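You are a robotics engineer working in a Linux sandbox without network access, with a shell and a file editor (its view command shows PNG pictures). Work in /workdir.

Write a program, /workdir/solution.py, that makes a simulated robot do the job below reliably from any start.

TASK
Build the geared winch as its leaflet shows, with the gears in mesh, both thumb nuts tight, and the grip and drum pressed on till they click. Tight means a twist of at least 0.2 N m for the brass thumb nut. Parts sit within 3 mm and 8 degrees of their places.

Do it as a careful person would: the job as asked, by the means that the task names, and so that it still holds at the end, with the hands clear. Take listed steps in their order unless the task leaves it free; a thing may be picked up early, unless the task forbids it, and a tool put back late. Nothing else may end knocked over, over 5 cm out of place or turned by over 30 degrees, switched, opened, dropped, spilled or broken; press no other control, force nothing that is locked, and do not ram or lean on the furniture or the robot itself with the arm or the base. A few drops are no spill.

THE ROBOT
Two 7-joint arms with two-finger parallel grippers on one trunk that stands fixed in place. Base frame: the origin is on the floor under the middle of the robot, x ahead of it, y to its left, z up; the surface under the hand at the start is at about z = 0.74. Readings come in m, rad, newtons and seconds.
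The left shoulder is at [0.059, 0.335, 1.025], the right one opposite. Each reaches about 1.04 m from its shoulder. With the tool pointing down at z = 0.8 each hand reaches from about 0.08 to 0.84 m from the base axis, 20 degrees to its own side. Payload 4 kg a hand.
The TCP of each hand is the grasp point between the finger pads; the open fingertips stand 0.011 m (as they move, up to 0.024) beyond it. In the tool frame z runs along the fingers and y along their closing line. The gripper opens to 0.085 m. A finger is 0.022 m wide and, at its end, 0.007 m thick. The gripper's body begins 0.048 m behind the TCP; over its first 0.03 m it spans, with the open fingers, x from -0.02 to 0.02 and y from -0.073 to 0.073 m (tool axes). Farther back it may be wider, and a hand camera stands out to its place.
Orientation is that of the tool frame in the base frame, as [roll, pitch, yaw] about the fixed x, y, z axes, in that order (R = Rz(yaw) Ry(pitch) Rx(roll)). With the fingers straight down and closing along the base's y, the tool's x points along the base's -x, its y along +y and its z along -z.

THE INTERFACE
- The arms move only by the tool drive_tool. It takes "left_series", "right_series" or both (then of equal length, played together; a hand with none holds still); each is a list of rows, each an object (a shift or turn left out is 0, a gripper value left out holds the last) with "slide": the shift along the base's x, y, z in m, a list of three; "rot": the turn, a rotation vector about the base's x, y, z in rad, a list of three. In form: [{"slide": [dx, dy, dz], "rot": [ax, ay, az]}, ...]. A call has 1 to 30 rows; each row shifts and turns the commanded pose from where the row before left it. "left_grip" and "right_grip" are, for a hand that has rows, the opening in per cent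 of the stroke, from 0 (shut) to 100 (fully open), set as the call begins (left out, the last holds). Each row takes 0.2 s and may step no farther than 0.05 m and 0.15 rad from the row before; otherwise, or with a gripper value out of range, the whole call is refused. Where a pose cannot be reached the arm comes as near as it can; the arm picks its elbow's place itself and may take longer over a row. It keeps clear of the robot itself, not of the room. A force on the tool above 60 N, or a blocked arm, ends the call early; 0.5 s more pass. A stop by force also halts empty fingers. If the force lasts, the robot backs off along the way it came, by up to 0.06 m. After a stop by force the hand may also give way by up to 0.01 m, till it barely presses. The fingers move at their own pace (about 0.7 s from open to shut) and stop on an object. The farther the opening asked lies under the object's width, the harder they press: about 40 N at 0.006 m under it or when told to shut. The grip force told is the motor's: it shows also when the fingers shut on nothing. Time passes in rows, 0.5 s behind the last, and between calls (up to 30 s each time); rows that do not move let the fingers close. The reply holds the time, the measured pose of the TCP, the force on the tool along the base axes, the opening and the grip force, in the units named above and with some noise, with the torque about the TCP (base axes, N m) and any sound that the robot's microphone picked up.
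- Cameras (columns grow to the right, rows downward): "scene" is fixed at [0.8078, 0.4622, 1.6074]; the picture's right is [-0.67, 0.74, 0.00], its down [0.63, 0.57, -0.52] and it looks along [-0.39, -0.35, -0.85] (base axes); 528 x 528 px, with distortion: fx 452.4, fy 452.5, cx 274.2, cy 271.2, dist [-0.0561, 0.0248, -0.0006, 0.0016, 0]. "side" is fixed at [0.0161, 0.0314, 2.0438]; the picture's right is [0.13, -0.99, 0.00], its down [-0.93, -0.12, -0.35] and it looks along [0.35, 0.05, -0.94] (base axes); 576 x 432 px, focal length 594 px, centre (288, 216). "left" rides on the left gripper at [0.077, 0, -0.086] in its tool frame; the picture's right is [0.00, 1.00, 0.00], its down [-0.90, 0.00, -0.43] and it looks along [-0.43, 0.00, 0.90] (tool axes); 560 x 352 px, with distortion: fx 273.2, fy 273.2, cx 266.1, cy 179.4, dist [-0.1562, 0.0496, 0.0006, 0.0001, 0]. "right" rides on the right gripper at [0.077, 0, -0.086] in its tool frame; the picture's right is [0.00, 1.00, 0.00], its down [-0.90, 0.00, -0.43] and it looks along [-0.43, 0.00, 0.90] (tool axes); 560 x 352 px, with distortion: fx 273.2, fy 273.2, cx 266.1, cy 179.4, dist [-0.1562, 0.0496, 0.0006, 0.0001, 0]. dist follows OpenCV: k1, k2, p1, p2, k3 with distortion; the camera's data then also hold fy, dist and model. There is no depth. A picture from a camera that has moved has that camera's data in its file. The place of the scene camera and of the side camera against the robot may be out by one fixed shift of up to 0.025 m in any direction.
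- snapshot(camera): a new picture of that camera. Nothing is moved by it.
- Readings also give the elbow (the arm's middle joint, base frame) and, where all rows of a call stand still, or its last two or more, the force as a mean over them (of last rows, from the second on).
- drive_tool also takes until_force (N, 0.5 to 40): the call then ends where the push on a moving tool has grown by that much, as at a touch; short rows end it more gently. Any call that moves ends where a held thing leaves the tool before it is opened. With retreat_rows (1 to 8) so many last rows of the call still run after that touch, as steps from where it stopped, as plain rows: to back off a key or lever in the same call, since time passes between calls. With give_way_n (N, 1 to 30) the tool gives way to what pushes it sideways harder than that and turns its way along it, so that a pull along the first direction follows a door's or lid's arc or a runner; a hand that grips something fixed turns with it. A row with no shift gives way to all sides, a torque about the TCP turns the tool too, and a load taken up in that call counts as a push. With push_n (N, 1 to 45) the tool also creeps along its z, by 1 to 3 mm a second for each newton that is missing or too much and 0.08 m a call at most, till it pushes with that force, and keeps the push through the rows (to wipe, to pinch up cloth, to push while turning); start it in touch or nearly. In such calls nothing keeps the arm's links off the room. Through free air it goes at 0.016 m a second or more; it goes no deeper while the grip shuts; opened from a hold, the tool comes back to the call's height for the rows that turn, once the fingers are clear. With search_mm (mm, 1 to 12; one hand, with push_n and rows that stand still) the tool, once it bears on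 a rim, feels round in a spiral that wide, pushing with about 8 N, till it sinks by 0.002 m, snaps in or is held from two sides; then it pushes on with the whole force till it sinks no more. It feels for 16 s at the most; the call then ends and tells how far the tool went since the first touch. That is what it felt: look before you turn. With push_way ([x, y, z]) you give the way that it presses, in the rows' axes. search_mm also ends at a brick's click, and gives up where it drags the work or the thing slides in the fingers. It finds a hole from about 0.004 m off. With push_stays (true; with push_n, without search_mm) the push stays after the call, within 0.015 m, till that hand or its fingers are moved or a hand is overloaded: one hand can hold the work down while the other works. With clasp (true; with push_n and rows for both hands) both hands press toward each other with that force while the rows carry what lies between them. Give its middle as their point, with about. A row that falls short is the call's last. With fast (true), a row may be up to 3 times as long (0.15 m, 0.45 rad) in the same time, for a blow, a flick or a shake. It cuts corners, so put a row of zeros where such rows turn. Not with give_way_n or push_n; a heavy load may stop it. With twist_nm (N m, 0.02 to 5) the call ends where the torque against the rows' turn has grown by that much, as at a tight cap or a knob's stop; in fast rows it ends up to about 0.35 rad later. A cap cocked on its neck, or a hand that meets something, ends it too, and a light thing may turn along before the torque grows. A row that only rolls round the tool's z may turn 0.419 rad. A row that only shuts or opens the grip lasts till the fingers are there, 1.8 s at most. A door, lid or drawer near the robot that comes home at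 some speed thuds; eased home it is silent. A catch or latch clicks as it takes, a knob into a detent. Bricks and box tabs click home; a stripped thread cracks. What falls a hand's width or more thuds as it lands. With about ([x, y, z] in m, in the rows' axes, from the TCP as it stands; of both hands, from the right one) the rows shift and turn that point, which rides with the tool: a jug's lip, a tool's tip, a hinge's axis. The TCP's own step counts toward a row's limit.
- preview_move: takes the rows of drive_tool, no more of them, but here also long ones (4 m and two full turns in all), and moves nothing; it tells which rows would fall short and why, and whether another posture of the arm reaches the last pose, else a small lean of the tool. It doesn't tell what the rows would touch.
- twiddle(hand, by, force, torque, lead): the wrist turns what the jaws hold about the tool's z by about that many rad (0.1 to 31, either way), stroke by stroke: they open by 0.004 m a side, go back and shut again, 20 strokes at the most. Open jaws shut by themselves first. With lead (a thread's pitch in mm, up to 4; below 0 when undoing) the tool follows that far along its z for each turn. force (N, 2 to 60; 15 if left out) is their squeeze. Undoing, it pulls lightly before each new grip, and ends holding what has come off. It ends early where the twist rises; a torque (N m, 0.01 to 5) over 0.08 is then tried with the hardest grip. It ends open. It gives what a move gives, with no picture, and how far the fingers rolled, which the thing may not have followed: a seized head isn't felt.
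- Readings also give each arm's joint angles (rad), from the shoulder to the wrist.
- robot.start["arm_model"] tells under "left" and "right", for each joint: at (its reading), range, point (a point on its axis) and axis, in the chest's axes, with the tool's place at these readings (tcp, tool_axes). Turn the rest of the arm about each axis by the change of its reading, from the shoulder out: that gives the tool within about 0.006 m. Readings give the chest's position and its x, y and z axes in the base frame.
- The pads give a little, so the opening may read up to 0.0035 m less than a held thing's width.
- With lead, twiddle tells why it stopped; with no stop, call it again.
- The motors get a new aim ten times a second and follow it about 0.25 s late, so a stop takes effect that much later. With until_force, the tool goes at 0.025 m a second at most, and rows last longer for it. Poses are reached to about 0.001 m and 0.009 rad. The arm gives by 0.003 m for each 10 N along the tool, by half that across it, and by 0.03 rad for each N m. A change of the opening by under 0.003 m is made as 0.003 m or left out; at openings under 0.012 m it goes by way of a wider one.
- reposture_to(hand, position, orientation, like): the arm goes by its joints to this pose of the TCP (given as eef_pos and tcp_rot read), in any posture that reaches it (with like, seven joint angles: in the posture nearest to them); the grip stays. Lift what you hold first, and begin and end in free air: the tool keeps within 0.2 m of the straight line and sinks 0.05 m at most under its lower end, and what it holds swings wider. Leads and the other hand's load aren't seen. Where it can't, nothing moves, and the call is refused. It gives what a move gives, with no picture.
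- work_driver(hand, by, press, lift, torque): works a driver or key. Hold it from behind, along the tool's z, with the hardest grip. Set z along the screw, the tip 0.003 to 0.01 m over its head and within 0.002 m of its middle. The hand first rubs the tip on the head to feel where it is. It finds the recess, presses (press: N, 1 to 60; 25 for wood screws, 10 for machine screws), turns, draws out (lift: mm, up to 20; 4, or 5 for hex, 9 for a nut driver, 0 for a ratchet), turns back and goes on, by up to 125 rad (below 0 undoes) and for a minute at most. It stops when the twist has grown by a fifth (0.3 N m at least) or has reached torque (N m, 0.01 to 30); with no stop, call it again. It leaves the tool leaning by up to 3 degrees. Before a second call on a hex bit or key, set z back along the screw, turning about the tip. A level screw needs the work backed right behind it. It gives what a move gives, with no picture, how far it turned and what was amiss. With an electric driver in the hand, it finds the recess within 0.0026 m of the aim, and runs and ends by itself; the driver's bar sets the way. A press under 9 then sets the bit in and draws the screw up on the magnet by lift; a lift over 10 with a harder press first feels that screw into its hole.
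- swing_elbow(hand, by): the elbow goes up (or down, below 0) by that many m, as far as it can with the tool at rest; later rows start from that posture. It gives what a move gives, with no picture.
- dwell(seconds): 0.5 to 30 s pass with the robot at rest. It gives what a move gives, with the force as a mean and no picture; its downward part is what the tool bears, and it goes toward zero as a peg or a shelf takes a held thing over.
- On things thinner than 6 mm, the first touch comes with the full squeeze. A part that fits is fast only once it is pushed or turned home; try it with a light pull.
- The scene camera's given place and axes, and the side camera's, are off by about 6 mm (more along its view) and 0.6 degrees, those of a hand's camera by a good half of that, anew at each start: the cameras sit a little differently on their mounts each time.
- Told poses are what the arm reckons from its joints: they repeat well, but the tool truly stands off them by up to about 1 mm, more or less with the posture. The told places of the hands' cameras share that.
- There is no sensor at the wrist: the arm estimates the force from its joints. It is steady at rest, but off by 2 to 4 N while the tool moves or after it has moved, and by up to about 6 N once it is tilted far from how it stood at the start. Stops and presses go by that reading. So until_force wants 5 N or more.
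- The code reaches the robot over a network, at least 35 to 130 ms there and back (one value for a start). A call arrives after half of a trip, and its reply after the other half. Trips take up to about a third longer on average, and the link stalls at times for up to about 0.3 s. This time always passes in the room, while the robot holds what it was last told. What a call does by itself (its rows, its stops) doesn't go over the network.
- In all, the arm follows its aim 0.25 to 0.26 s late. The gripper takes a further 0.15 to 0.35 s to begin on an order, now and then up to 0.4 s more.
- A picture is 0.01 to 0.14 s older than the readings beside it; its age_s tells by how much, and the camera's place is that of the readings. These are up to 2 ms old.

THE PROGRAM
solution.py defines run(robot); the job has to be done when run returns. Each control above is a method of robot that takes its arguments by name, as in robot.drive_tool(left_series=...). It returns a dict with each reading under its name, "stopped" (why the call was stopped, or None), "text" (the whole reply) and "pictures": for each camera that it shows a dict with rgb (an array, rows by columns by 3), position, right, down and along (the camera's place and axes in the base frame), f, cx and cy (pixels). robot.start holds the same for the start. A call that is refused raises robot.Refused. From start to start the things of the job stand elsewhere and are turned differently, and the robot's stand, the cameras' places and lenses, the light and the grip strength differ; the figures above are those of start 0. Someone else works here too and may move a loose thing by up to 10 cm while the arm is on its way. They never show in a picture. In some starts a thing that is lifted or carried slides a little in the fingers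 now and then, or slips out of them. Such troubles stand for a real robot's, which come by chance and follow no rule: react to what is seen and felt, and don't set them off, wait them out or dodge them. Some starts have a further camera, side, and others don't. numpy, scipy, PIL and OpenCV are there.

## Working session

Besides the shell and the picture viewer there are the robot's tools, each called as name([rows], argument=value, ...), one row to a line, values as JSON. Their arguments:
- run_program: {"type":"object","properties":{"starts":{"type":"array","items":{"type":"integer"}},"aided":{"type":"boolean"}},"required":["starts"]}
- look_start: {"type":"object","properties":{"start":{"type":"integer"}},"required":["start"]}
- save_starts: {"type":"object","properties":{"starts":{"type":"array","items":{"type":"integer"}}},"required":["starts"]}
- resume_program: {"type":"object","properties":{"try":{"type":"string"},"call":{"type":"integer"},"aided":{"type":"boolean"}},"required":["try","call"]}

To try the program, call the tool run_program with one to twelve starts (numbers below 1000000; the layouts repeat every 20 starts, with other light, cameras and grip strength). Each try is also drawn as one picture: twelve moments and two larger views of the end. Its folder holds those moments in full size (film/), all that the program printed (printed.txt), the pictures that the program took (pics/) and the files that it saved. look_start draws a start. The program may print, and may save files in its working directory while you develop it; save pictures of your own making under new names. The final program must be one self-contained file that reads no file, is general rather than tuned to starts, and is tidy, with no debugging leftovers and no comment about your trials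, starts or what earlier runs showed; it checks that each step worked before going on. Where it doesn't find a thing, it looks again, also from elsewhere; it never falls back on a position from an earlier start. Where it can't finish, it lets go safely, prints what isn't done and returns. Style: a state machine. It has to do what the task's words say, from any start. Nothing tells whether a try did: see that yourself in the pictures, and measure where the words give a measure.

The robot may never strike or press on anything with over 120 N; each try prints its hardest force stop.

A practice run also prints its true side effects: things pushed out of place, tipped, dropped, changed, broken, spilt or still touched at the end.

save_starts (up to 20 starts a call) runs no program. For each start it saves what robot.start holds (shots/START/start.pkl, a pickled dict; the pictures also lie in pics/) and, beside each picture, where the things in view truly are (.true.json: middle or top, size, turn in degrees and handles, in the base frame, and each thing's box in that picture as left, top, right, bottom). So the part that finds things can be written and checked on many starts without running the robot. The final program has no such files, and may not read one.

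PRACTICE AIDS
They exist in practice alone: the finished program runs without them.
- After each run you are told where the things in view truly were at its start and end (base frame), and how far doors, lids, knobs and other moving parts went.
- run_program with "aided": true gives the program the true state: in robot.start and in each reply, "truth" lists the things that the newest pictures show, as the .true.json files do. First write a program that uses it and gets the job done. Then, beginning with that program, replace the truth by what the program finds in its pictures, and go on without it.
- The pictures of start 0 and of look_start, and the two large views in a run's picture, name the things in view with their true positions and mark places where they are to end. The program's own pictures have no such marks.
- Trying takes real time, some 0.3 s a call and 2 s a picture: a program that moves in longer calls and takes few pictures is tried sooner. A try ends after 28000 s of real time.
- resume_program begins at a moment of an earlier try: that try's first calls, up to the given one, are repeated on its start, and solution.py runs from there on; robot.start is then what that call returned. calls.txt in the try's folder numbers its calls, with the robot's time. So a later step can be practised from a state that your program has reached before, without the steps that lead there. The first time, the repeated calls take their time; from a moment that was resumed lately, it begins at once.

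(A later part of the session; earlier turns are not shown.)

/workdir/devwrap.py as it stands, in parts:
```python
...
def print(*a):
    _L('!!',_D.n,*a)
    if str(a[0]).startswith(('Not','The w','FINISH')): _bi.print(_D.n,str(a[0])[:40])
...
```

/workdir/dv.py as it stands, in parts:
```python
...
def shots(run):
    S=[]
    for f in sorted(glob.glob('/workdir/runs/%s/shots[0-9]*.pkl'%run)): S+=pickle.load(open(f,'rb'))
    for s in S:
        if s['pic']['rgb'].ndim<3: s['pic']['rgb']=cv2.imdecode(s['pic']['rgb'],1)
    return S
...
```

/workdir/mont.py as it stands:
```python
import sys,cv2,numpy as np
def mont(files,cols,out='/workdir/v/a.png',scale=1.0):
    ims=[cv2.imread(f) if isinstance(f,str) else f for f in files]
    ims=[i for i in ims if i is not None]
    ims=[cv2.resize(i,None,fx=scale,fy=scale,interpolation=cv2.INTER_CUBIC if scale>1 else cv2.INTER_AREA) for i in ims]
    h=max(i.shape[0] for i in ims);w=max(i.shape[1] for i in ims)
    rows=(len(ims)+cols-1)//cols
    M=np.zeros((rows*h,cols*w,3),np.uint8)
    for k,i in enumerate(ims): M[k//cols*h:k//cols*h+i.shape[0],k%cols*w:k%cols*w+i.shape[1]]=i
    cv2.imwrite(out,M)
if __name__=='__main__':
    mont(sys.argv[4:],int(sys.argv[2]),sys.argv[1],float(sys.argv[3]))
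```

```bash
cd /workdir; cat devwrap.py devlay.py devcfg.py | cut -c1-200; cat dv.py | cut -c1-200; cat ed.py
```

```text
# ======== DEV WRAPPER
import resource as _rs, pickle as _pk, builtins as _bi, time as _tm, traceback as _tb
_log=open('log.txt','w'); np.set_printoptions(precision=1,suppress=True,linewidth=220)
def _L(*a): _bi.print(*a,file=_log,flush=True)
def print(*a):
    _L('!!',_D.n,*a)
    if str(a[0]).startswith(('Not','The w','FINISH')): _bi.print(_D.n,str(a[0])[:40])
_T0=_tm.time()
class _D: stop=99; known=[]; n=0; shots=[]; state=''; B=None; truth=None; override=True; drops=set(); rng=np.random.default_rng(1)
def _flush(): _pk.dump(_D.shots,open('shots%04d.pkl'%_D.n,'wb')); _D.shots=[]
class _Proxy:
    def __init__(s,r): s._r=r; s.start=r.start; s.Refused=r.Refused
    def __getattr__(s,name):
        def call(**k):
            _D.n+=1
            try: r=getattr(s._r,name)(**k)
            except s.Refused as e: _L('  ',_D.n,name,'REFUSED',str(e)[:60],np.array(k.get('position',0))*1e3,np.array(k.get('like',0)),_D.B.arm.reading('joint angles')); raise
            h=k.get('hand') or k.get('camera') or ('left' if 'left_series' in k else 'right')
            if name=='snapshot':
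                a=[a for a in _D.B.arms if a.hand==h][0]; _D.truth=r.get('truth'); _D.known=[t for t in _D.known if _D.n-t['n']<40 and not any(t['name']==u['name'] and np.linalg.norm(np.subtract(t['ce
                _D.shots.append(dict(n=_D.n,tag='%s %d %s'%(_D.state,17-len(_D.B.todo),_D.B.step.kind.name),hand=h,pic=p,pos=a.reading('eef_pos'),rot=a.reading('tcp_rot'),truth=_D.truth,mount=a.mount,
                if len(_D.shots)>=30: _flush()
                return r
            ex=[l for l in r['text'].split('\n') if not l.startswith(('left_','right_','chest','time','stopped','left joints','right joints'))]
            o={a:b for a,b in k.items() if a in('until_force','push_n','search_mm','left_grip','right_grip')}
            if r['stopped'] or ex or 'push_n' in o or k.get(h+'_grip')==0:
                _L('  ',_D.n,name[:5],h[0],'t%.0f'%r['time'],np.array(r[h+'_eef_pos'])*1e3,'F',np.array(r[h+'_ft_force']),'w%.1f'%(r[h+'_opening']*1e3),*['%s=%.0f'%(a[:5],b) for a,b in o.items()],(r['
            return r
        return call
def _tr(kind,p):
    T=[t for t in (_D.known if _D.state=='survey' else _D.truth or []) if kind.name.split()[-1] in t['name'] and (kind.name.split()[0] in t['name'])]
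    if not T: return ''
    t=min(T,key=lambda t:np.linalg.norm(np.array(t['centre'])-p)); return 'err %s tilt %s'%((p-t['centre'])*1e3,t['tilt'])
def _spy(name,fmt):
    f=globals()[name]
    def g(*a,**k):
        t=_tm.process_time(); r=f(*a,**k); _L('    %s %.1fs'%(name,_tm.process_time()-t),fmt(a,r)); return r
    globals()[name]=g
def _pp(k,p): return '%s tilt %.0f hd %.1f %s'%(Part(k,p).middle*1e3,p.tilt/DEG,p.heading/DEG,_tr(k,Part(k,p).middle))
_spy('calibrate',lambda a,r:'%d views %s %s hd %.1f rms %.2f'%(len(a[0]),r[0]*1e3,r[1].pos*1e3,r[1].heading*1e3,r[2]))
_spy('pinpoint',lambda a,r:'%s %.2f %s'%(a[0].name,r[0],_pp(a[0],r[1])))
_spy('identify',lambda a,r:'%s %d views %.2f %s'%(a[0].kind.name,len(a[1]),r[0],_pp(a[0].kind,r[1]) if a[0].kind is AXLE else ''))
_spy('likeliest',lambda a,r:'%d of %d; '%(len(r),len(a[0]))+'; '.join('%.2f %s %s'%(sc,(p.middle*1e3).round(),_tr(p.kind,p.middle)) for sc,p in sorted(a[1],key=lambda x:-x[0])[:99] if p.kind is _D.B.s
_spy('find_leaflet',lambda a,r:r and '%s %.0f'%(r.pos*1e3,r.heading/DEG))
_spy('find_on_peg',lambda a,r:'%.2f d %s %s'%(r[0],(r[1].pos-a[2].pos)*1e3,_pp(a[0].kind,r[1])))
_sp0=shifted_plate
def shifted_plate(v,p,d):
    r=_sp0(v,p,d)
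    if r: print('PLATE SHIFTED',(r.pos-p.pos)*1e3,round((r.heading-p.heading)/DEG,1))
    return r
_fop=find_on_peg
def find_on_peg(step,views,seat,highest):
    r=_fop(step,views,seat,highest)
    T=[t for t in _D.truth or [] if step.kind.name.split()[-1] in t['name'] and np.linalg.norm((t['centre']-seat.pos)[:2])<.004]
    if T and _D.override:
        z=T[0]['centre'][2]-step.kind.shape.height/2-PLATE_Z
        if (r[0]<FAIR or (r[1].pos[2]-PLATE_Z>(step.home+4)*MM and (_D.B.fastened or not step.fastening))) and z<(step.home+2 if _D.B.fastened or not step.fastening else 50)*MM:
            print('FALSE ALARM',step.kind.name,r[0],r[1].pos-seat.pos); return 1,Pose([*seat.pos[:2],z+PLATE_Z],seat.rot)
    return r
_plan=Planner.plan
def _plan2(s,arm,part,goal):
    t=_tm.process_time(); r=_plan(s,arm,part,goal)
    if _D.state=='pick' or not r: _L('    plan %.1fs'%(_tm.process_time()-t),arm.hand,r and 'lean %.0f tip %s open %.0f cost %.2f tooltilt %.0f'%(np.arccos(min(1,abs(r.tool.axis@part.pose.axis)))/DEG,
    return r
Planner.plan=_plan2
def _hook(name):
    f=getattr(Builder,name)
    def g(s):
        _D.state=name
        if name in('locate','survey','recover','screw','press','finish','put_by','drag'):
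            _L(_D.n,name.upper(),17-len(s.todo),s.todo[0].kind.name if s.todo else '','t%.0f real%.0f'%(s.arm.reply['time'],_tm.time()-_T0))
        k=17-len(s.todo)
        if name=='lower' and 'truth' in s.robot.start:
            s.arm.look(); _L('    in hand',_pp(s.arm.load.kind,s.arm.pose@s.arm.load.pose))
        if name=='carry' and k in _D.drops and Planner(s.room).place(s.arm,s.arm.load,s.seat()).tool is not None:
            _D.drops.remove(k); a=s.arm; way=(s.seat().pose.pos-a.aim.pos)*[1,1,0]; fr=_D.rng.uniform(.05,1.05)
            g=s.room.clear_of_all(a,a.aim.shifted(way*fr+np.r_[_D.rng.uniform(-1,1,2)*_JIT,0]),UP,a.points); g=g if a.can_glide([a.aim,g]) else a.aim; s.travel(g); _L('FORCED DROP',fr,g.pos*1e3)
            a.glide(g.shifted(unit(way)*.03),10*MM,**{a.hand+'_grip':(a.load.grasp.waist.width+5)/.85})
        r=f(s)
        if name=='next' and 17-len(s.todo)>=_D.stop: return State.FINISH
        if name=='lower': _L('    lower end let_go %.1f drop %.0f'%(s.let_go*1e3,s.place.drop*1e3))
        return r
    setattr(Builder,name,g)
for _s in State:
    if _s is not State.END: _hook(_s.name.lower())
def run(robot):
    _D.B=Builder(_Proxy(robot))
    if 'truth' in robot.start:
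        T=np.array([t['centre'][:2] for t in robot.start['truth']]); lay=max(_LAY,key=lambda n:sum(np.linalg.norm(T-c,axis=1).min()<.002 for c in _LAY[n])/len(_LAY[n]))
        _D.drops=list(_DROPS.get(lay,())); _D.stop=_STOPS.get(lay,99); _D.rng=np.random.default_rng(lay+_SEED); _L('layout',lay,_D.drops)
    try: _D.B.run()
    except Exception: _L(_tb.format_exc()); _bi.print(_tb.format_exc()[-600:])
    finally:
        _flush(); _L('maxrss',_rs.getrusage(0).ru_maxrss//1024)
_LAY={0: [[0.439, 0.475], [0.529, 0.305], [0.635, 0.001], [0.571, -0.133], [0.428, -0.079], [0.501, -0.24], [0.724, 0.387], [0.648, 0.068], [0.415, 0.115], [0.372, 0.175], [0.593, 0.287], [0.409, -0.2
_SEED=2; _JIT=0.03
_A=(0,1,2,3,4,4,4,5,5,5,6,6); _B=(6,6,7,7,8,8,9,9,10,10,11,11); _C=(12,12,13,13,14,14,15,15,16,16)
_DROPS={3:_A,4:_B,5:_C,6:_B,7:_C,8:_A,9:_B,10:_C,11:_C,12:_A,13:_B}
_STOPS={k:7 if v is _A else 12 if v is _B else 99 for k,v in _DROPS.items()}
import glob,pickle,sys
for f in sorted(glob.glob('/workdir/src/[0-8]*.py')): exec(compile(open(f).read(),f,'exec'))
from mont import mont
np.set_printoptions(precision=3,suppress=True,linewidth=200)
def mkview(s,mount):
    R=Rotation.from_euler('xyz',s['rot']).as_matrix()
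    v=View(s['pic'],mount,np.array(s['pos'])+R@[0.077,0,-0.086]); v.shot=s; return v
def ortho(v,c,half,res,grid=10,U=(0,-1,0),W=(-1,0,0)):
    a=np.arange(-half[0],half[0],res); b=np.arange(-half[1],half[1],res)
    A,B=np.meshgrid(a,b); X=np.array(c)+A[...,None]*MM*np.array(U)+B[...,None]*MM*np.array(W)
    px=v.project(X); o=cv2.remap(v.rgb.astype(np.float32),px.astype(np.float32),None,cv2.INTER_CUBIC).clip(0,255)[...,::-1].astype(np.uint8).copy()
    for g in np.arange(-600,600,grid):
      for h in np.arange(-600,600,grid):
        if abs(g)<half[0] and abs(h)<half[1]: cv2.circle(o,(int(round((g+half[0])/res)),int(round((h+half[1])/res))),1,(255,0,255) if g and h else (255,255,0),-1)
    return o
def overlay(v,items,c,half=50,scale=4):
    px=v.project(np.array(c)); 
    A=np.array([[scale,0,(half-px[0])*scale],[0,scale,(half-px[1])*scale]])
    o=cv2.warpAffine(v.rgb,A,(int(2*half*scale),)*2,flags=cv2.INTER_CUBIC).clip(0,255)[...,::-1].astype(np.uint8).copy()
    for sh,po in items:
        for p in edges_in(v,sh,po)[1]:
            q=A@[p[0],p[1],1]; cv2.circle(o,(int(q[0]*16),int(q[1]*16)),14,(255,0,255) ,-1,cv2.LINE_AA,4)
    return o
TT=pickle.load(open('/workdir/truth.pkl','rb')); CAL=pickle.load(open('/workdir/cal.pkl','rb'))
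STARTS=[22,24,26,27,28,29,30,31,32,35,36,37]
def load(s):
    S=pickle.load(open(glob.glob('/workdir/runs/00[56]_start%d/shots.pkl'%s)[0],'rb'))
    V=[mkview(q,CAL[s,q['hand']][0]) for q in S]
    P=Pose((CAL[s,'left'][1]+CAL[s,'right'][1])/2*[1,1,0]+UP*PLATE_Z)
    for v in V: allow_for_board(v,P)
    return V,P

KN={'short spacer':SHORT_SPACER,'tall spacer':TALL_SPACER,'red drive pinion':PINION,'green double gear':GREEN_GEAR,'blue double gear':BLUE_GEAR,'yellow output gear':OUTPUT_GEAR,'bridge pillar':PILLAR,
def mid(k,p): return p.apply(UP*k.shape.height/2)
def shots(run):
    S=[]
    for f in sorted(glob.glob('/workdir/runs/%s/shots[0-9]*.pkl'%run)): S+=pickle.load(open(f,'rb'))
    for s in S:
        if s['pic']['rgb'].ndim<3: s['pic']['rgb']=cv2.imdecode(s['pic']['rgb'],1)
    return S
def sview(s,tool=False):
    R=Rotation.from_euler('xyz',s['rot']).as_matrix(); T=Pose(s['pos'],R)
    v=View(s['pic'],s['mount'],T.apply(CAMERA_ON_TOOL)); v.shot=s; v.tool=T
    if not tool: allow_for_board(v,Pose(*s['plate']))
    return v
def fake_room(s):
    k=int(s['tag'].split()[1]); r=Room([]); r.plate=Pose(*s['plate'])
    for st in STEPS[:k]: r.built[st]=Part(st.kind,r.plate@at_mm(0,st.y,st.home))
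    if k<12: r.loose=[Part(BRIDGE,r.plate@BRIDGE_REST)]
    return r,k
def groups(S,state):
    G=[]
    for s in S:
        if s['tag'].startswith(state):
            if G and G[-1][-1]['tag']==s['tag'] and s['n']-G[-1][-1]['n']<=(9 if state!='survey' else 12): G[-1].append(s)
            else: G.append([s])
    return G
NK={v:k for k,v in KN.items()}; NK[BRIDGE]='winch bridge'
def sub(p,a,b):
    p='/workdir/'+p; s=open(p).read(); assert s.count(a)==1,(p,a,s.count(a)); open(p,'w').write(s.replace(a,b))
def between(p,a,b,new):
    p='/workdir/'+p; s=open(p).read(); assert s.count(a)==1,(p,a,s.count(a)); i=s.index(a); j=s.index(b,i+len(a)) if b else len(s); open(p,'w').write(s[:i]+new+s[j:])
H,A,R,M,F,K,C='src/50_hand.py','src/60_arm.py','src/70_room.py','src/80_machine.py','src/44_find.py','src/40_kit.py','src/46_check.py'
```

```bash
cd /workdir; sed -n 115,175p runs/020_start110/log.txt | cut -c1-200
```

```text
    lower end let_go 0.9 drop 0
    find_on_peg 0.0s 0.64 d [ 0.1 -0.  -0.2] [545.   14.6 777.1] tilt 0 hd -75.1 err [-0.  -0.4  0.1] tilt 180
409 LOCATE 11 pillar t1011 real982
    plan 2.9s right None
    pinpoint 0.6s pillar 0.93 [618.9 309.1 754.5] tilt 0 hd 0.0 err [-0.1  0.1  0.5] tilt 0
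    identify 0.6s pillar 2 views 0.93 
    plan 0.6s left lean 0 tip [0. 0. 9.] open 30 cost 0.49 tooltilt 0
   420 drive l t1047 [619.1 308.7 772.1] F [ 0.3 -1.6  3.4] w17.7 left_=0 
    in hand [ 544.5 -185.1  841.3] tilt 0 hd 0.1 err [-0.5 -0.1  0.3] tilt 0
    lower end let_go -0.6 drop 0
    find_on_peg 0.0s 0.60 d [-0.7 -0.7 -0.6] [ 544.2 -185.5  777.7] tilt 0 hd 0.1 err [-0.8 -0.5  0.7] tilt 0
435 LOCATE 12 bridge t1082 real1049
    pinpoint 0.2s bridge 1.29 [415.  -85.  762.5] tilt 0 hd 0.0 err [ 0.  -0.   1.5] tilt 0
    identify 0.2s bridge 2 views 1.29 
    plan 0.2s left lean 10 tip [0. 0. 0.] open 40 cost 0.49 tooltilt 10
   445 drive l t1111 [415.6 -88.3 782.6] F [ 0.6 -0.9  1.4] w28.1 left_=0 
   447 repos l t1115 [ 455.9 -100.5  843.2] F [ 0.8 -0.4  0.1] w0.0 stopped (left hand): the held thing left the tool
!! 447 CARRY: the bridge has left the fingers
447 RECOVER 12 bridge t1115 real1079
456 SURVEY 12 bridge t1133 real1095
    find_leaflet 0.3s [ 730.9 -107.2  740. ] -7
    likeliest 0.0s 5 of 5; 0.72 [459. -95. 762.] err [ 1.9 -0.1  9.5] tilt 0
481 LOCATE 12 bridge t1192 real1146
    pinpoint 0.1s bridge 1.33 [456.8 -95.  752.5] tilt 0 hd -0.2 err [-0.2 -0.   0.5] tilt 0
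    identify 0.1s bridge 2 views 1.33 
    plan 0.0s right lean 0 tip [0.  0.  1.5] open 40 cost 0.69 tooltilt 0
   491 drive r t1219 [456.6 -94.8 774. ] F [ 0.4 -1.2  0.7] w28.1 right=0 
FORCED DROP 0.22929141041810758 [ 468.  -109.   843.7]
!! 494 CARRY: the bridge has left the fingers
494 RECOVER 12 bridge t1225 real1173
503 SURVEY 12 bridge t1243 real1187
    find_leaflet 0.3s [ 730.9 -107.2  740. ] -7
    likeliest 0.0s 5 of 5; 0.71 [ 483. -109.  762.] err [-0.1 -1.1  9.5] tilt 0
528 LOCATE 12 bridge t1304 real1231
    plan 0.8s left None
    pinpoint 0.2s bridge 1.31 [ 482.8 -108.5  752.5] tilt 0 hd -2.6 err [-0.2 -0.5  0.5] tilt 0
    identify 0.2s bridge 2 views 1.31 
    plan 0.7s right None
    plan 0.7s left None
    plan 0.7s right None
    plan 0.7s left None
535 DRAG 12 bridge t1328 real1253
   536 drive r t1333 [ 483.2 -109.3  851.4] F [-0.1  0.   0.2] w0.0 right=0 
   538 drive r t1346 [ 482.9 -108.8  779.6] F [-1.9 -0.8 -0.1] w0.0 until=6 stopped in row 27 (right hand): FELT
   539 drive r t1348 [ 472.6 -128.4  779.5] F [0.8 1.3 7. ] w0.0 push_=8 
548 LOCATE 12 bridge t1365 real1299
    pinpoint 0.1s bridge 1.30 [ 470.7 -129.8  752.5] tilt 0 hd -2.6 err [-0.3 -0.8  0.5] tilt 0
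    identify 0.1s bridge 2 views 1.30 
    plan 0.2s right lean 0 tip [0. 0. 3.] open 35 cost 3.21 tooltilt 0
   558 drive r t1389 [ 470.7 -129.9  775.3] F [-2.3 -0.1  0.7] w28.1 right=0 
    in hand [544.8 -85.1 831.6] tilt 0 hd -0.2 err [-0.2 -0.1  0.6] tilt 0
    lower end let_go 0.5 drop 0
    find_on_peg 0.1s 0.79 d [ 0.   0.  -0.1] [544.9 -85.3 795.2] tilt 0 hd -0.3 err [-0.1 -0.3  0.2] tilt 0
573 LOCATE 13 thumb nut t1419 real1344
    pinpoint 1.4s thumb nut 0.97 [471.9 263.  755.5] tilt 0 hd 0.0 err [-0.1 -0.   0.5] tilt 0
    pinpoint 1.6s drum 0.36 [471.4 264.7 760. ] tilt 180 hd -90.0 
    identify 2.9s thumb nut 2 views 0.97 
    plan 0.0s left lean 0 tip [-0.   0.   2.5] open 38 cost 0.14 tooltilt 0
   584 drive l t1454 [471.7 262.8 775. ] F [0.2 0.8 3.1] w25.2 left_=0 
FORCED DROP 0.7204457427727847 [501.5 108.2 844.9]
!! 587 CARRY: the thumb nut has left the fingers
```

```bash
cd /workdir; sed -n 175,300p runs/020_start110/log.txt | grep -v 'pinpoint\|find_leaflet' | cut -c1-170
```

```text
!! 587 CARRY: the thumb nut has left the fingers
587 RECOVER 13 thumb nut t1461 real1384
596 SURVEY 13 thumb nut t1479 real1397
    likeliest 0.0s 4 of 4; 0.94 [652. 256. 756.] err [ 0.2 -0.6  0.5] tilt 0; 0.92 [506.  93. 756.] err [-0.3 -0.1  0.5] tilt 0; 0.42 [539.   2. 776.] err [ 32.9 -91.3  2
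621 LOCATE 13 thumb nut t1539 real1439
    identify 2.6s thumb nut 2 views 0.92 
    plan 0.0s right lean 0 tip [-0.   0.   2.5] open 38 cost 0.18 tooltilt 0
   631 drive r t1576 [506.   93.1 774.9] F [-1.8 -0.5  1.9] w26.0 right=0 
FORCED DROP 0.9081304890839089 [511.5  24.3 849.9]
!! 634 CARRY: the thumb nut has left the fingers
634 RECOVER 13 thumb nut t1583 real1479
643 SURVEY 13 thumb nut t1601 real1494
    likeliest 0.0s 4 of 4; 0.93 [651. 256. 756.] err [-0.6 -0.6  0.5] tilt 0; 0.71 [524.   8. 773.] err [-1.9  1.5  0.6] tilt 23; 0.39 [ 407. -412.  759.] err [-119.2 -41
668 LOCATE 13 thumb nut t1661 real1540
    plan 3.2s left None
    plan 3.4s right None
    identify 2.5s thumb nut 2 views 0.92 
    identify 5.3s thumb nut 4 views 0.79 
    plan 3.7s left lean 10 tip [-9.   0.   8.5] open 38 cost 3.24 tooltilt 17
   684 drive l t1732 [515.4   0.2 794.9] F [0.8 0.  2. ] w24.7 left_=0 
    in hand [544.9  14.7 833.1] tilt 0 hd 89.7 err [-0.1 -0.3  0.1] tilt 2
   690 drive l t1744 [545.8   9.4 850.4] F [-0.6  0.8  2.4] w24.7 until=8 stopped in row 4 (left hand): FELT
   691 drive l t1761 [546.7  10.1 850. ] F [-0.2  1.8  8. ] w24.7 push_=10 searc=4  the left tool went since the first touch: [0.0011, 0.0004, -0.0001]
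   692 drive l t1762 [545.5  10.2 850.1] F [ 0.3 -1.   1.5] w24.7 until=8 stopped in row 4 (left hand): FELT
!! 692 LOWER: the thumb nut does not go down
692 RECOVER 13 thumb nut t1762 real1760
693 PUT_BY 13 thumb nut t1764 real1763
705 LOCATE 13 thumb nut t1799 real1796
    identify 2.9s thumb nut 2 views 0.99 
    plan 0.0s left lean 0 tip [0.  0.  2.5] open 38 cost 0.13 tooltilt 0
   715 drive l t1826 [615.2 114.1 775. ] F [ 1.5 -0.1  4.2] w24.7 left_=0 
   717 repos l t1831 [556.   26.8 851.4] F [1.3 0.3 1.1] w0.0 stopped (left hand): the held thing left the tool
!! 717 CARRY: the thumb nut has left the fingers
717 RECOVER 13 thumb nut t1831 real1828
726 SURVEY 13 thumb nut t1849 real1841
    likeliest 0.0s 4 of 4; 0.93 [652. 256. 756.] err [ 0.2 -0.6  0.5] tilt 0; 0.65 [533. 114. 762.] err [-0.7 -0.5  0.6] tilt 90; 0.41 [549.   3. 776.] err [  14.5 -112.1
751 LOCATE 13 thumb nut t1909 real1888
    identify 2.5s thumb nut 2 views 0.82 
    identify 5.8s thumb nut 4 views 0.76 
    plan 1.1s right lean 60 tip [-2.6  1.5 10. ] open 38 cost 4.14 tooltilt 30
   767 drive r t1969 [519.2 122.  779.3] F [1.6 0.5 0.5] w26.0 right=0 
    in hand [545.3  14.5 832.3] tilt 0 hd -59.8 err [ 0.3 -0.5  0.3] tilt 0
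   774 drive r t1986 [545.9  -2.  841.5] F [-2.9  2.9  1.9] w26.0 until=8 stopped in row 4 (right hand): FELT
   775 drive r t2003 [545.4  -2.3 840.3] F [-2.2  0.2  7.3] w26.0 push_=10 searc=4  the right tool went since the first touch: [-0.0004, -0.0006, -0.0007]
   776 drive r t2005 [544.2  -2.2 840.5] F [-2.5  2.7  0.8] w26.0 until=8 stopped in row 4 (right hand): FELT
!! 776 LOWER: the thumb nut does not go down
776 RECOVER 13 thumb nut t2005 real2063
777 PUT_BY 13 thumb nut t2006 real2069
   779 reposture_to REFUSED it found no way there; nothing moved [494.3  93.  891.4] [ 1.2  0.8 -0.   1.8 -1.5 -0.9  0.6] [-0.   0.5 -0.   1.9 -1.2  1.2  2.3]
   782 reposture_to REFUSED it found no way there; nothing moved [537.3 134.9 861.4] [ 1.1  0.9 -0.   1.6 -1.5 -0.9  0.7] [-0.   0.4 -0.   1.9 -1.2  1.2  2.3]
   784 reposture_to REFUSED it found no way there; nothing moved [537.3 134.9 861.4] [ 1.1  0.9 -0.   1.6 -1.5 -0.9  0.7] [-0.   0.4 -0.   1.9 -1.2  1.2  2.3]
!! 785 PUT_BY: the right arm has no free way
785 RECOVER 13 thumb nut t2014 real2081
786 PUT_BY 13 thumb nut t2015 real2082
   787 reposture_to REFUSED it found no way there; nothing moved [434.9 -67.5 861.4] [ 1.   1.2 -0.   1.   0.6  1.9 -2.6] [-0.   0.4 -0.   1.9 -1.2  1.2  2.3]
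803 LOCATE 13 thumb nut t2063 real2129
    identify 2.7s thumb nut 2 views 1.00 
    plan 0.0s right lean 0 tip [-0.  -0.   2.5] open 38 cost 0.18 tooltilt 0
   813 drive r t2096 [435.  -85.5 775.2] F [-3.  -1.2  2. ] w26.0 right=0 
    in hand [545.4  14.5 832. ] tilt 0 hd 0.0 err [ 0.4 -0.5 -0. ] tilt 0
   818 drive r t2105 [544.8  15.  844.1] F [-1.6 -0.4  2.5] w26.0 until=8 stopped in row 4 (right hand): FELT
   819 drive r t2123 [545.1  16.5 844. ] F [-2.   0.6  6.5] w26.0 push_=10 searc=4  the right tool went since the first touch: [0.0002, 0.0014, 0.0]
   820 drive r t2124 [545.1  15.4 844.2] F [-1.6  0.1  0. ] w26.0 until=8 stopped in row 4 (right hand): FELT
!! 820 LOWER: the thumb nut does not go down
820 RECOVER 13 thumb nut t2124 real2266
821 PUT_BY 13 thumb nut t2125 real2270
833 LOCATE 13 thumb nut t2160 real2305
    identify 3.0s thumb nut 2 views 0.91 
    plan 0.0s right lean 0 tip [0.  0.  2.5] open 38 cost 0.18 tooltilt 0
   843 drive r t2192 [554.8 114.5 776.1] F [-1.1 -1.   0.5] w24.7 right=0 
    in hand [544.6  14.5 832.4] tilt 0 hd -0.2 err [-0.4 -0.5 -0.6] tilt 0
   848 drive r t2200 [545.3  15.3 844.9] F [-1.6 -0.7  1.1] w24.7 until=8 stopped in row 4 (right hand): FELT
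   849 drive r t2218 [545.7  16.8 844.8] F [-4.   0.6  9. ] w24.7 push_=10 searc=4  the right tool went since the first touch: [0.0, 0.0012, 0.0]
   850 drive r t2219 [546.8  15.6 844.9] F [-2.4  0.3  2.3] w24.7 until=8 stopped in row 4 (right hand): FELT
!! 850 LOWER: the thumb nut does not go down
850 RECOVER 13 thumb nut t2219 real2464
851 PUT_BY 13 thumb nut t2220 real2471
863 LOCATE 13 thumb nut t2254 real2509
    identify 3.3s thumb nut 2 views 0.93 
    plan 0.0s right lean 0 tip [0.  0.  2.5] open 38 cost 0.18 tooltilt 0
   873 drive r t2287 [555.1 114.6 774.9] F [-1.9 -1.5  1.5] w26.0 right=0 
    in hand [545.2  14.3 832.5] tilt 0 hd 0.0 err [ 0.2 -0.7  0.5] tilt 0
    lower end let_go 0.7 drop 0
    find_on_peg 0.0s 1.09 d [-0.1 -0.   0.1] [544.8  14.6 812.4] tilt 0 hd 0.0 err [-0.2 -0.4 -0.6] tilt 0
888 SCREW 13 thumb nut t2316 real2573
   893 twidd l t2394 [544.6  14.8 823.7] F [1.5 0.1 2. ] w37.2  fingers rolled: 16.406 strokes: 6
   895 twidd l t2455 [545.3  16.2 824.3] F [-1.1 -0.2  2.4] w37.2  fingers rolled: 12.566 strokes: 5
   897 twidd l t2510 [546.6  16.  827.2] F [-0.4 -0.2  2. ] w37.7 the twist at the wrist rose to the torque asked for fingers rolled: 8.744 strokes: 5
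   899 twidd l t2524 [544.6  14.5 827.3] F [0.  0.3 2. ] w38.7 the twist at the wrist rose to the torque asked for fingers rolled: 0.227 strokes: 2
    find_on_peg 0.0s 1.04 d [ 0.7  0.  -7.3] [545.7  15.1 806. ] tilt 0 hd 0.0 err [-0.3  0.1  1. ] tilt 0
907 LOCATE 14 thumb nut t2543 real3173
    identify 2.4s thumb nut 2 views 0.99 
    plan 0.0s left lean 0 tip [0.  0.  2.5] open 38 cost 0.11 tooltilt 0
   917 drive l t2569 [652.1 257.  774.9] F [-0.1  0.2  3.8] w25.5 left_=0 
FORCED DROP 0.15685127402373994 [620.7 182.7 844.9]
!! 920 CARRY: the thumb nut has left the fingers
920 RECOVER 14 thumb nut t2576 real3204
929 SURVEY 14 thumb nut t2594 real3216
    likeliest 0.0s 3 of 3; 0.75 [633. 158. 756.] err [-0.5 -1.6  0.5] tilt 180; 0.39 [ 407. -401.  759.] err [-139.2 -415.7  -46.4] tilt 0; 0.35 [613. -48. 759.] err [ 66
954 LOCATE 14 thumb nut t2653 real3260
    plan 0.4s left None
    plan 0.4s right None
```

```bash
cd /workdir; cat mont.py; cat > t_a.py <<'E'
from dv import *
S=shots('020_start110')
for s in S:
    if 560<s['n']<910 and s['truth']:
        b=[t for t in s['truth'] if 'bridge' in t['name'] and 'pillar' not in t['name']]
        if b: print(s['n'],s['tag'],np.round(np.array(b[0]['centre'])*1e3),b[0]['tilt'],b[0].get('turn'))
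E
python t_a.py | awk '{k=$5$6$7$8$9$10; if(k!=p) print; p=k}' | head -40
```

```text
import sys,cv2,numpy as np
def mont(files,cols,out='/workdir/v/a.png',scale=1.0):
    ims=[cv2.imread(f) if isinstance(f,str) else f for f in files]
    ims=[i for i in ims if i is not None]
    ims=[cv2.resize(i,None,fx=scale,fy=scale,interpolation=cv2.INTER_CUBIC if scale>1 else cv2.INTER_AREA) for i in ims]
    h=max(i.shape[0] for i in ims);w=max(i.shape[1] for i in ims)
    rows=(len(ims)+cols-1)//cols
    M=np.zeros((rows*h,cols*w,3),np.uint8)
    for k,i in enumerate(ims): M[k//cols*h:k//cols*h+i.shape[0],k%cols*w:k%cols*w+i.shape[1]]=i
    cv2.imwrite(out,M)
if __name__=='__main__':
    mont(sys.argv[4:],int(sys.argv[2]),sys.argv[1],float(sys.argv[3]))
562 lower 12 bridge [545. -85. 831.] 0 None
570 inspect 12 bridge [545. -85. 795.] 0 None
577 locate 13 thumb nut [545. -85. 795.] 0 None
688 lower 13 thumb nut [548. -85. 805.] 6 None
702 inspect 13 thumb nut [549. -85. 805.] 6 None
800 inspect 13 thumb nut [547. -84. 814.] 0 None
830 inspect 13 thumb nut [545. -82. 814.] 0 None
860 inspect 13 thumb nut [613. -81. 752.] 0 None
```

```bash
cd /workdir; cat > t_a.py <<'E'
from dv import *
S=shots('020_start110')
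ims=[]
for s in S:
    if s['tag'].startswith('inspect') and (565<s['n']<575 or 695<s['n']<706 or 795<s['n']<804 or 855<s['n']<864):
        im=s['pic']['rgb'][...,::-1].copy(); cv2.putText(im,str(s['n']),(5,20),0,.7,(0,0,255),2); ims.append(im)
mont(ims,2,scale=.9)
E
python t_a.py
```

```text
(no output)
```

View /workdir/v/a.png

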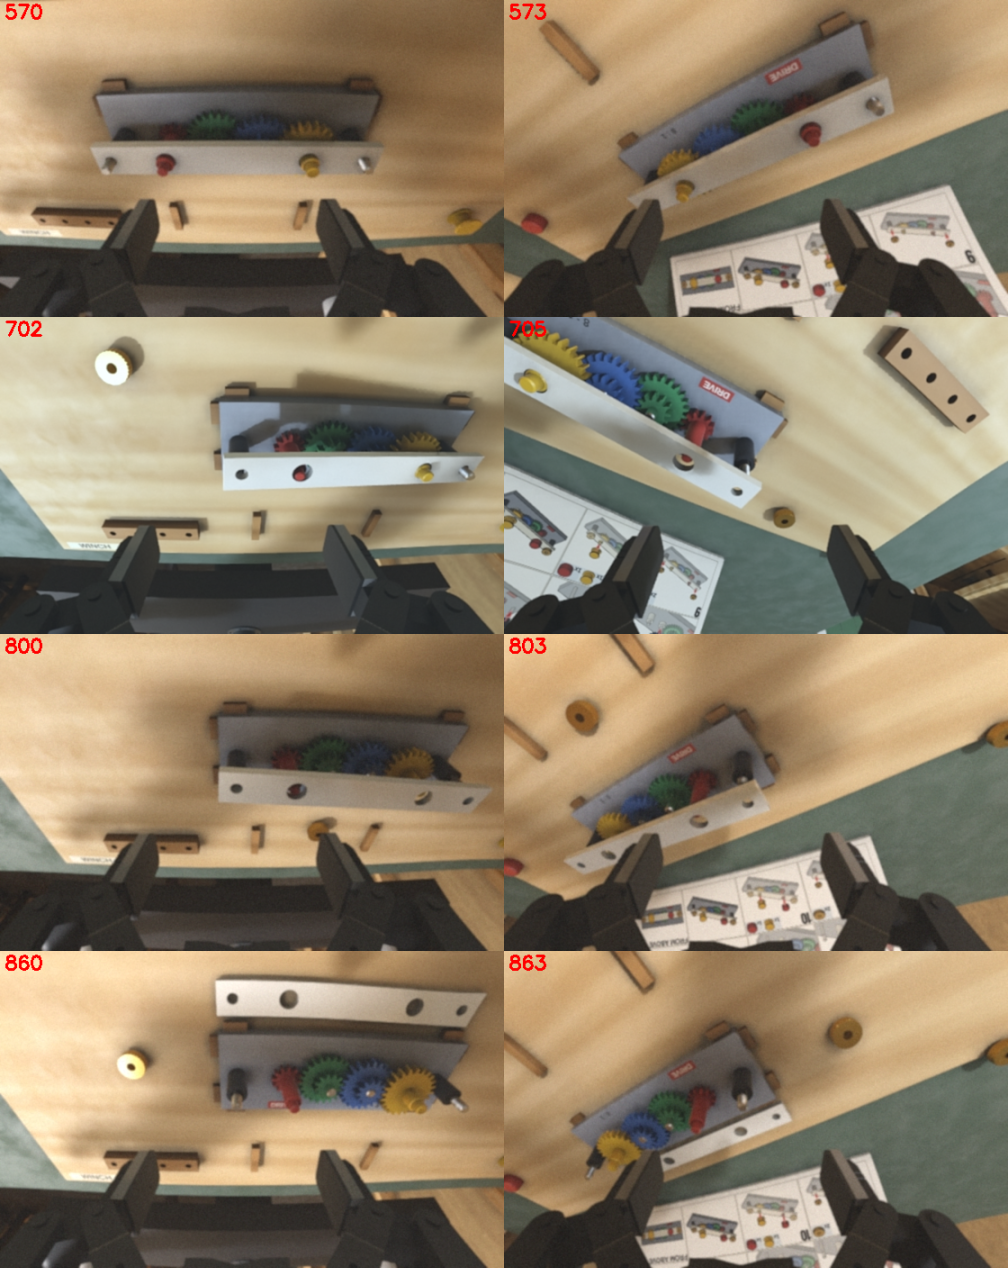

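```bash
cd /workdir; sed -n 380,410p runs/020_start104/log.txt | grep -v 'find_leaflet' | cut -c1-170; cat > t_a.py <<'E'
from dv import *
S=shots('020_start104')
p=None
for s in S:
    if 1050<s['n'] and s['truth']:
        b=[(t['name'][:8],*np.round(np.array(t['centre'])*1e3).astype(int).tolist(),t['tilt']) for t in s['truth'] if ('output' in t['name'] or 'tall' in t['name'])]
        if b and b!=p: print(s['n'],s['tag'],b); p=b
E
python t_a.py | head -40
```

```text
    pinpoint 2.0s yellow output gear 0.89 [ 489.3 -259.8  765. ] tilt 0 hd 1.8 err [ 0.3  0.2 -0. ] tilt 0
    pinpoint 1.4s drum 0.28 [ 480.8 -264.6  760. ] tilt 0 hd 0.0 
    pinpoint 1.1s thumb nut 0.27 [ 476.3 -265.9  761.6] tilt 90 hd -2.0 err [-310.7 -627.9   15.6] tilt 0
    identify 4.4s yellow output gear 2 views 0.89 
    plan 0.4s right lean 0 tip [0.  0.  9.5] open 26 cost 0.88 tooltilt 0
   1111 drive r t3070 [ 489.5 -260.   783. ] F [-2.4  1.8  0.9] w14.0 right=0 
FORCED DROP 0.8998656310952119 [625.6  -8.9 862.4]
!! 1114 CARRY: the yellow output gear has left the fingers
1114 RECOVER 9 yellow output gear t3079 real2837
    find_on_peg 0.1s 0.11 d [-0.9 -0.9  9.3] [644.4   9.5 806.1] tilt 0 hd 34.7 err [29.4 21.5 27.1] tilt 0
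!! 1123 INSPECT: the yellow output gear is not on its seat
1123 RECOVER 9 yellow output gear t3097 real2848
1130 SURVEY 9 yellow output gear t3115 real2860
    likeliest 0.0s 7 of 7; 0.50 [614. -12. 779.] err [-1. -0.  0.] tilt 0; 0.28 [ 622. -110.  766.] err [  6.9 -98.4 -12.6] tilt 0
1155 LOCATE 9 yellow output gear t3172 real2903
    pinpoint 1.9s yellow output gear 1.00 [615.3 -11.2 779. ] tilt 0 hd 10.9 err [0.3 0.8 0. ] tilt 0
    pinpoint 1.3s drum 0.31 [627.3 -11.8 774. ] tilt 0 hd -0.0 
    pinpoint 1.1s thumb nut 0.30 [626.7 -23.3 769.5] tilt 0 hd -0.0 err [-160.3 -385.3   23.5] tilt 0
    identify 4.3s yellow output gear 2 views 1.00 
    plan 0.8s left lean 0 tip [0.  0.  9.5] open 26 cost 0.93 tooltilt 0
   1165 drive l t3209 [615.5 -11.1 796.5] F [ 2.3 -1.1  0.5] w14.0 left_=0 
FORCED DROP 0.1722823988109638 [601.6  -7.5 856.4]
!! 1168 CARRY: the yellow output gear has left the fingers
1168 RECOVER 9 yellow output gear t3215 real2941
1177 SURVEY 9 yellow output gear t3229 real2951
    likeliest 0.0s 7 of 7; 0.47 [610.   2. 779.] err [-1.   1.5  0. ] tilt 0; 0.28 [ 622. -110.  766.] err [  10.9 -110.4  -12.6] tilt 0
1202 LOCATE 9 yellow output gear t3286 real2995
    pinpoint 2.0s yellow output gear 0.63 [611.7  -1.9 779. ] tilt 0 hd 24.4 err [ 0.7 -1.9  0. ] tilt 0
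    pinpoint 1.4s drum 0.30 [622.2  -4.5 774. ] tilt 0 hd -0.0 
1053 survey 8 blue double gear [('tall spa', 645, 11, 772, 0), ('yellow o', 489, -260, 765, 0)]
1120 inspect 9 yellow output gear [('tall spa', 645, 11, 772, 0), ('yellow o', 615, -12, 779, 0)]
1174 inspect 9 yellow output gear [('tall spa', 645, 11, 772, 0), ('yellow o', 611, 0, 779, 0)]
1216 lower 9 yellow output gear [('tall spa', 645, 11, 772, 0), ('yellow o', 645, 10, 836, 0)]
1224 inspect 9 yellow output gear [('tall spa', 645, 11, 772, 0), ('yellow o', 645, 11, 797, 0)]
1528 inspect 11 pillar [('tall spa', 643, 11, 773, 8), ('yellow o', 629, 14, 804, 41)]
1556 inspect 11 pillar [('tall spa', 643, 11, 773, 7), ('yellow o', 630, 14, 805, 41)]
1612 lower 11 pillar [('tall spa', 643, 11, 773, 7), ('yellow o', 630, 14, 805, 40)]
```

```bash
cd /workdir; sed -n 455,546p runs/020_start104/log.txt | grep -v 'find_leaflet\|pinpoint' | cut -c1-150
```

```text
1363 LOCATE 11 pillar t3740 real3356
    identify 0.6s pillar 2 views 0.66 
    identify 1.1s pillar 4 views 0.68 
    plan 1.4s right lean 50 tip [ 0.  0. 12.] open 30 cost 4.21 tooltilt 40
   1381 drive r t3797 [768.2  56.  767.2] F [-1.8  2.3  0.2] w18.0 right=0 
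FORCED DROP 0.636849473444464 [679.2  -6.4 846.9]
!! 1384 CARRY: the pillar has left the fingers
1384 RECOVER 11 pillar t3805 real3404
1393 SURVEY 11 pillar t3822 real3417
    likeliest 0.0s 5 of 5; 0.36 [514.  10. 758.] err [-160.1   -3.6  -14.3] tilt 90; 0.36 [676.  21. 778.] err [1.9 6.6 5.8] tilt 90; 0.35 [512. 118. 
1418 LOCATE 11 pillar t3879 real3459
    plan 2.0s left None
    plan 2.0s right None
    identify 0.8s pillar 2 views 0.38 
    identify 1.4s pillar 4 views 0.56 
    plan 2.0s left None
    plan 1.9s right None
    plan 2.1s left None
    plan 2.0s right None
    plan 2.0s left None
    plan 2.0s right None
    plan 2.0s left None
    plan 2.0s right None
1430 DRAG 11 pillar t3918 real3504
!! 1430 DRAG: there is no way to take the pillar
1430 RECOVER 11 pillar t3918 real3504
1437 SURVEY 11 pillar t3953 real3525
    likeliest 0.0s 5 of 5; 0.58 [642. 162. 778.] err [-1.7 -4.3  0.5] tilt 180; 0.57 [514. 120. 758.] err [-129.6  -45.6  -19.3] tilt 180; 0.52 [515. 
1462 LOCATE 11 pillar t4012 real3565
    plan 13.0s left None
    plan 7.3s right None
    identify 0.7s pillar 2 views 0.82 
    plan 13.6s left None
    plan 6.8s right None
    plan 13.2s left None
    plan 6.9s right None
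    plan 13.1s left None
    plan 6.6s right None
    plan 13.2s left None
    plan 6.7s right None
1469 DRAG 11 pillar t4056 real3695
!! 1469 DRAG: no hand can stand over the pillar
1469 RECOVER 11 pillar t4056 real3695
1476 SURVEY 11 pillar t4104 real3721
    likeliest 0.0s 5 of 5; 0.42 [678.  23. 778.] err [3.5 9.  5.8] tilt 90; 0.41 [512. 118. 766.] err [-132.4  -48.   -11.1] tilt 180; 0.36 [651. 152.
1501 LOCATE 11 pillar t4162 real3765
    plan 5.8s left None
    plan 4.1s right None
    identify 0.8s pillar 2 views 0.44 
    identify 1.4s pillar 4 views 0.47 
    plan 2.1s right None
    plan 2.2s left None
    plan 2.3s right lean 60 tip [ 0.  0. -6.] open 24 cost 17.12 tooltilt 30
   1517 drive r t4229 [681.5  15.  792.5] F [-1.6  1.1  0.3] w17.2 right=0 
1518 PUT_BY 11 pillar t4232 real3837
1531 LOCATE 11 pillar t4261 real3865
    identify 0.7s pillar 2 views 1.05 
    identify 1.4s pillar 4 views 1.02 
    plan 1.6s right lean 50 tip [ 0.  0. 17.] open 30 cost 4.21 tooltilt 40
   1547 drive r t4311 [ 699.6 -191.7  776.4] F [-1.8 -0.7  0. ] w18.0 right=0 
FORCED DROP 0.9369644908266218 [646.1 -42.2 855.9]
!! 1550 CARRY: the pillar has left the fingers
1550 RECOVER 11 pillar t4318 real3911
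1559 SURVEY 11 pillar t4338 real3925
    likeliest 0.0s 5 of 5; 0.99 [696. -97. 758.] err [ 0.9  0.6 -0.3] tilt 90; 0.34 [512. 118. 766.] err [-132.4  -47.6  -11.1] tilt 180; 0.30 [539. -
1584 LOCATE 11 pillar t4396 real3967
    identify 0.7s pillar 2 views 1.10 
    identify 1.4s pillar 4 views 1.10 
    plan 3.0s left lean 60 tip [ 0. -0.  5.] open 30 cost 6.98 tooltilt 30
   1600 drive l t4460 [685.  -80.1 777.8] F [-1.2 -0.2  1.3] w18.0 left_=0 
   1603 reposture_to REFUSED it found no way there; nothing moved [630.8 -48.3 916.6] [1.  1.2 0.  0.7 1.  1.6 1.2] [ 0.5  0.7  0.   1.2 -0.4  0.8  0.
   1606 reposture_to REFUSED it found no way there; nothing moved [605.7 -31.8 966.6] [1.  1.  0.  0.9 1.  1.6 1.1] [ 0.9  0.5  0.   1.4 -0.   1.3 -0.
    in hand [645.2 -34.2 846.4] tilt 0 hd -14.9 err [0.2 0.8 0.4] tilt 1
    lower end let_go 5.7 drop 6
    find_on_peg 0.0s 0.68 d [ 0.   0.8 -0.3] [645.  -33.3 778. ] tilt 0 hd -14.9 err [-0.   0.7  1. ] tilt 0
1624 FINISH 12 bridge t4510 real4059
!! 1626 Not done: bridge, thumb nut, thumb nut, red grip, drum
```

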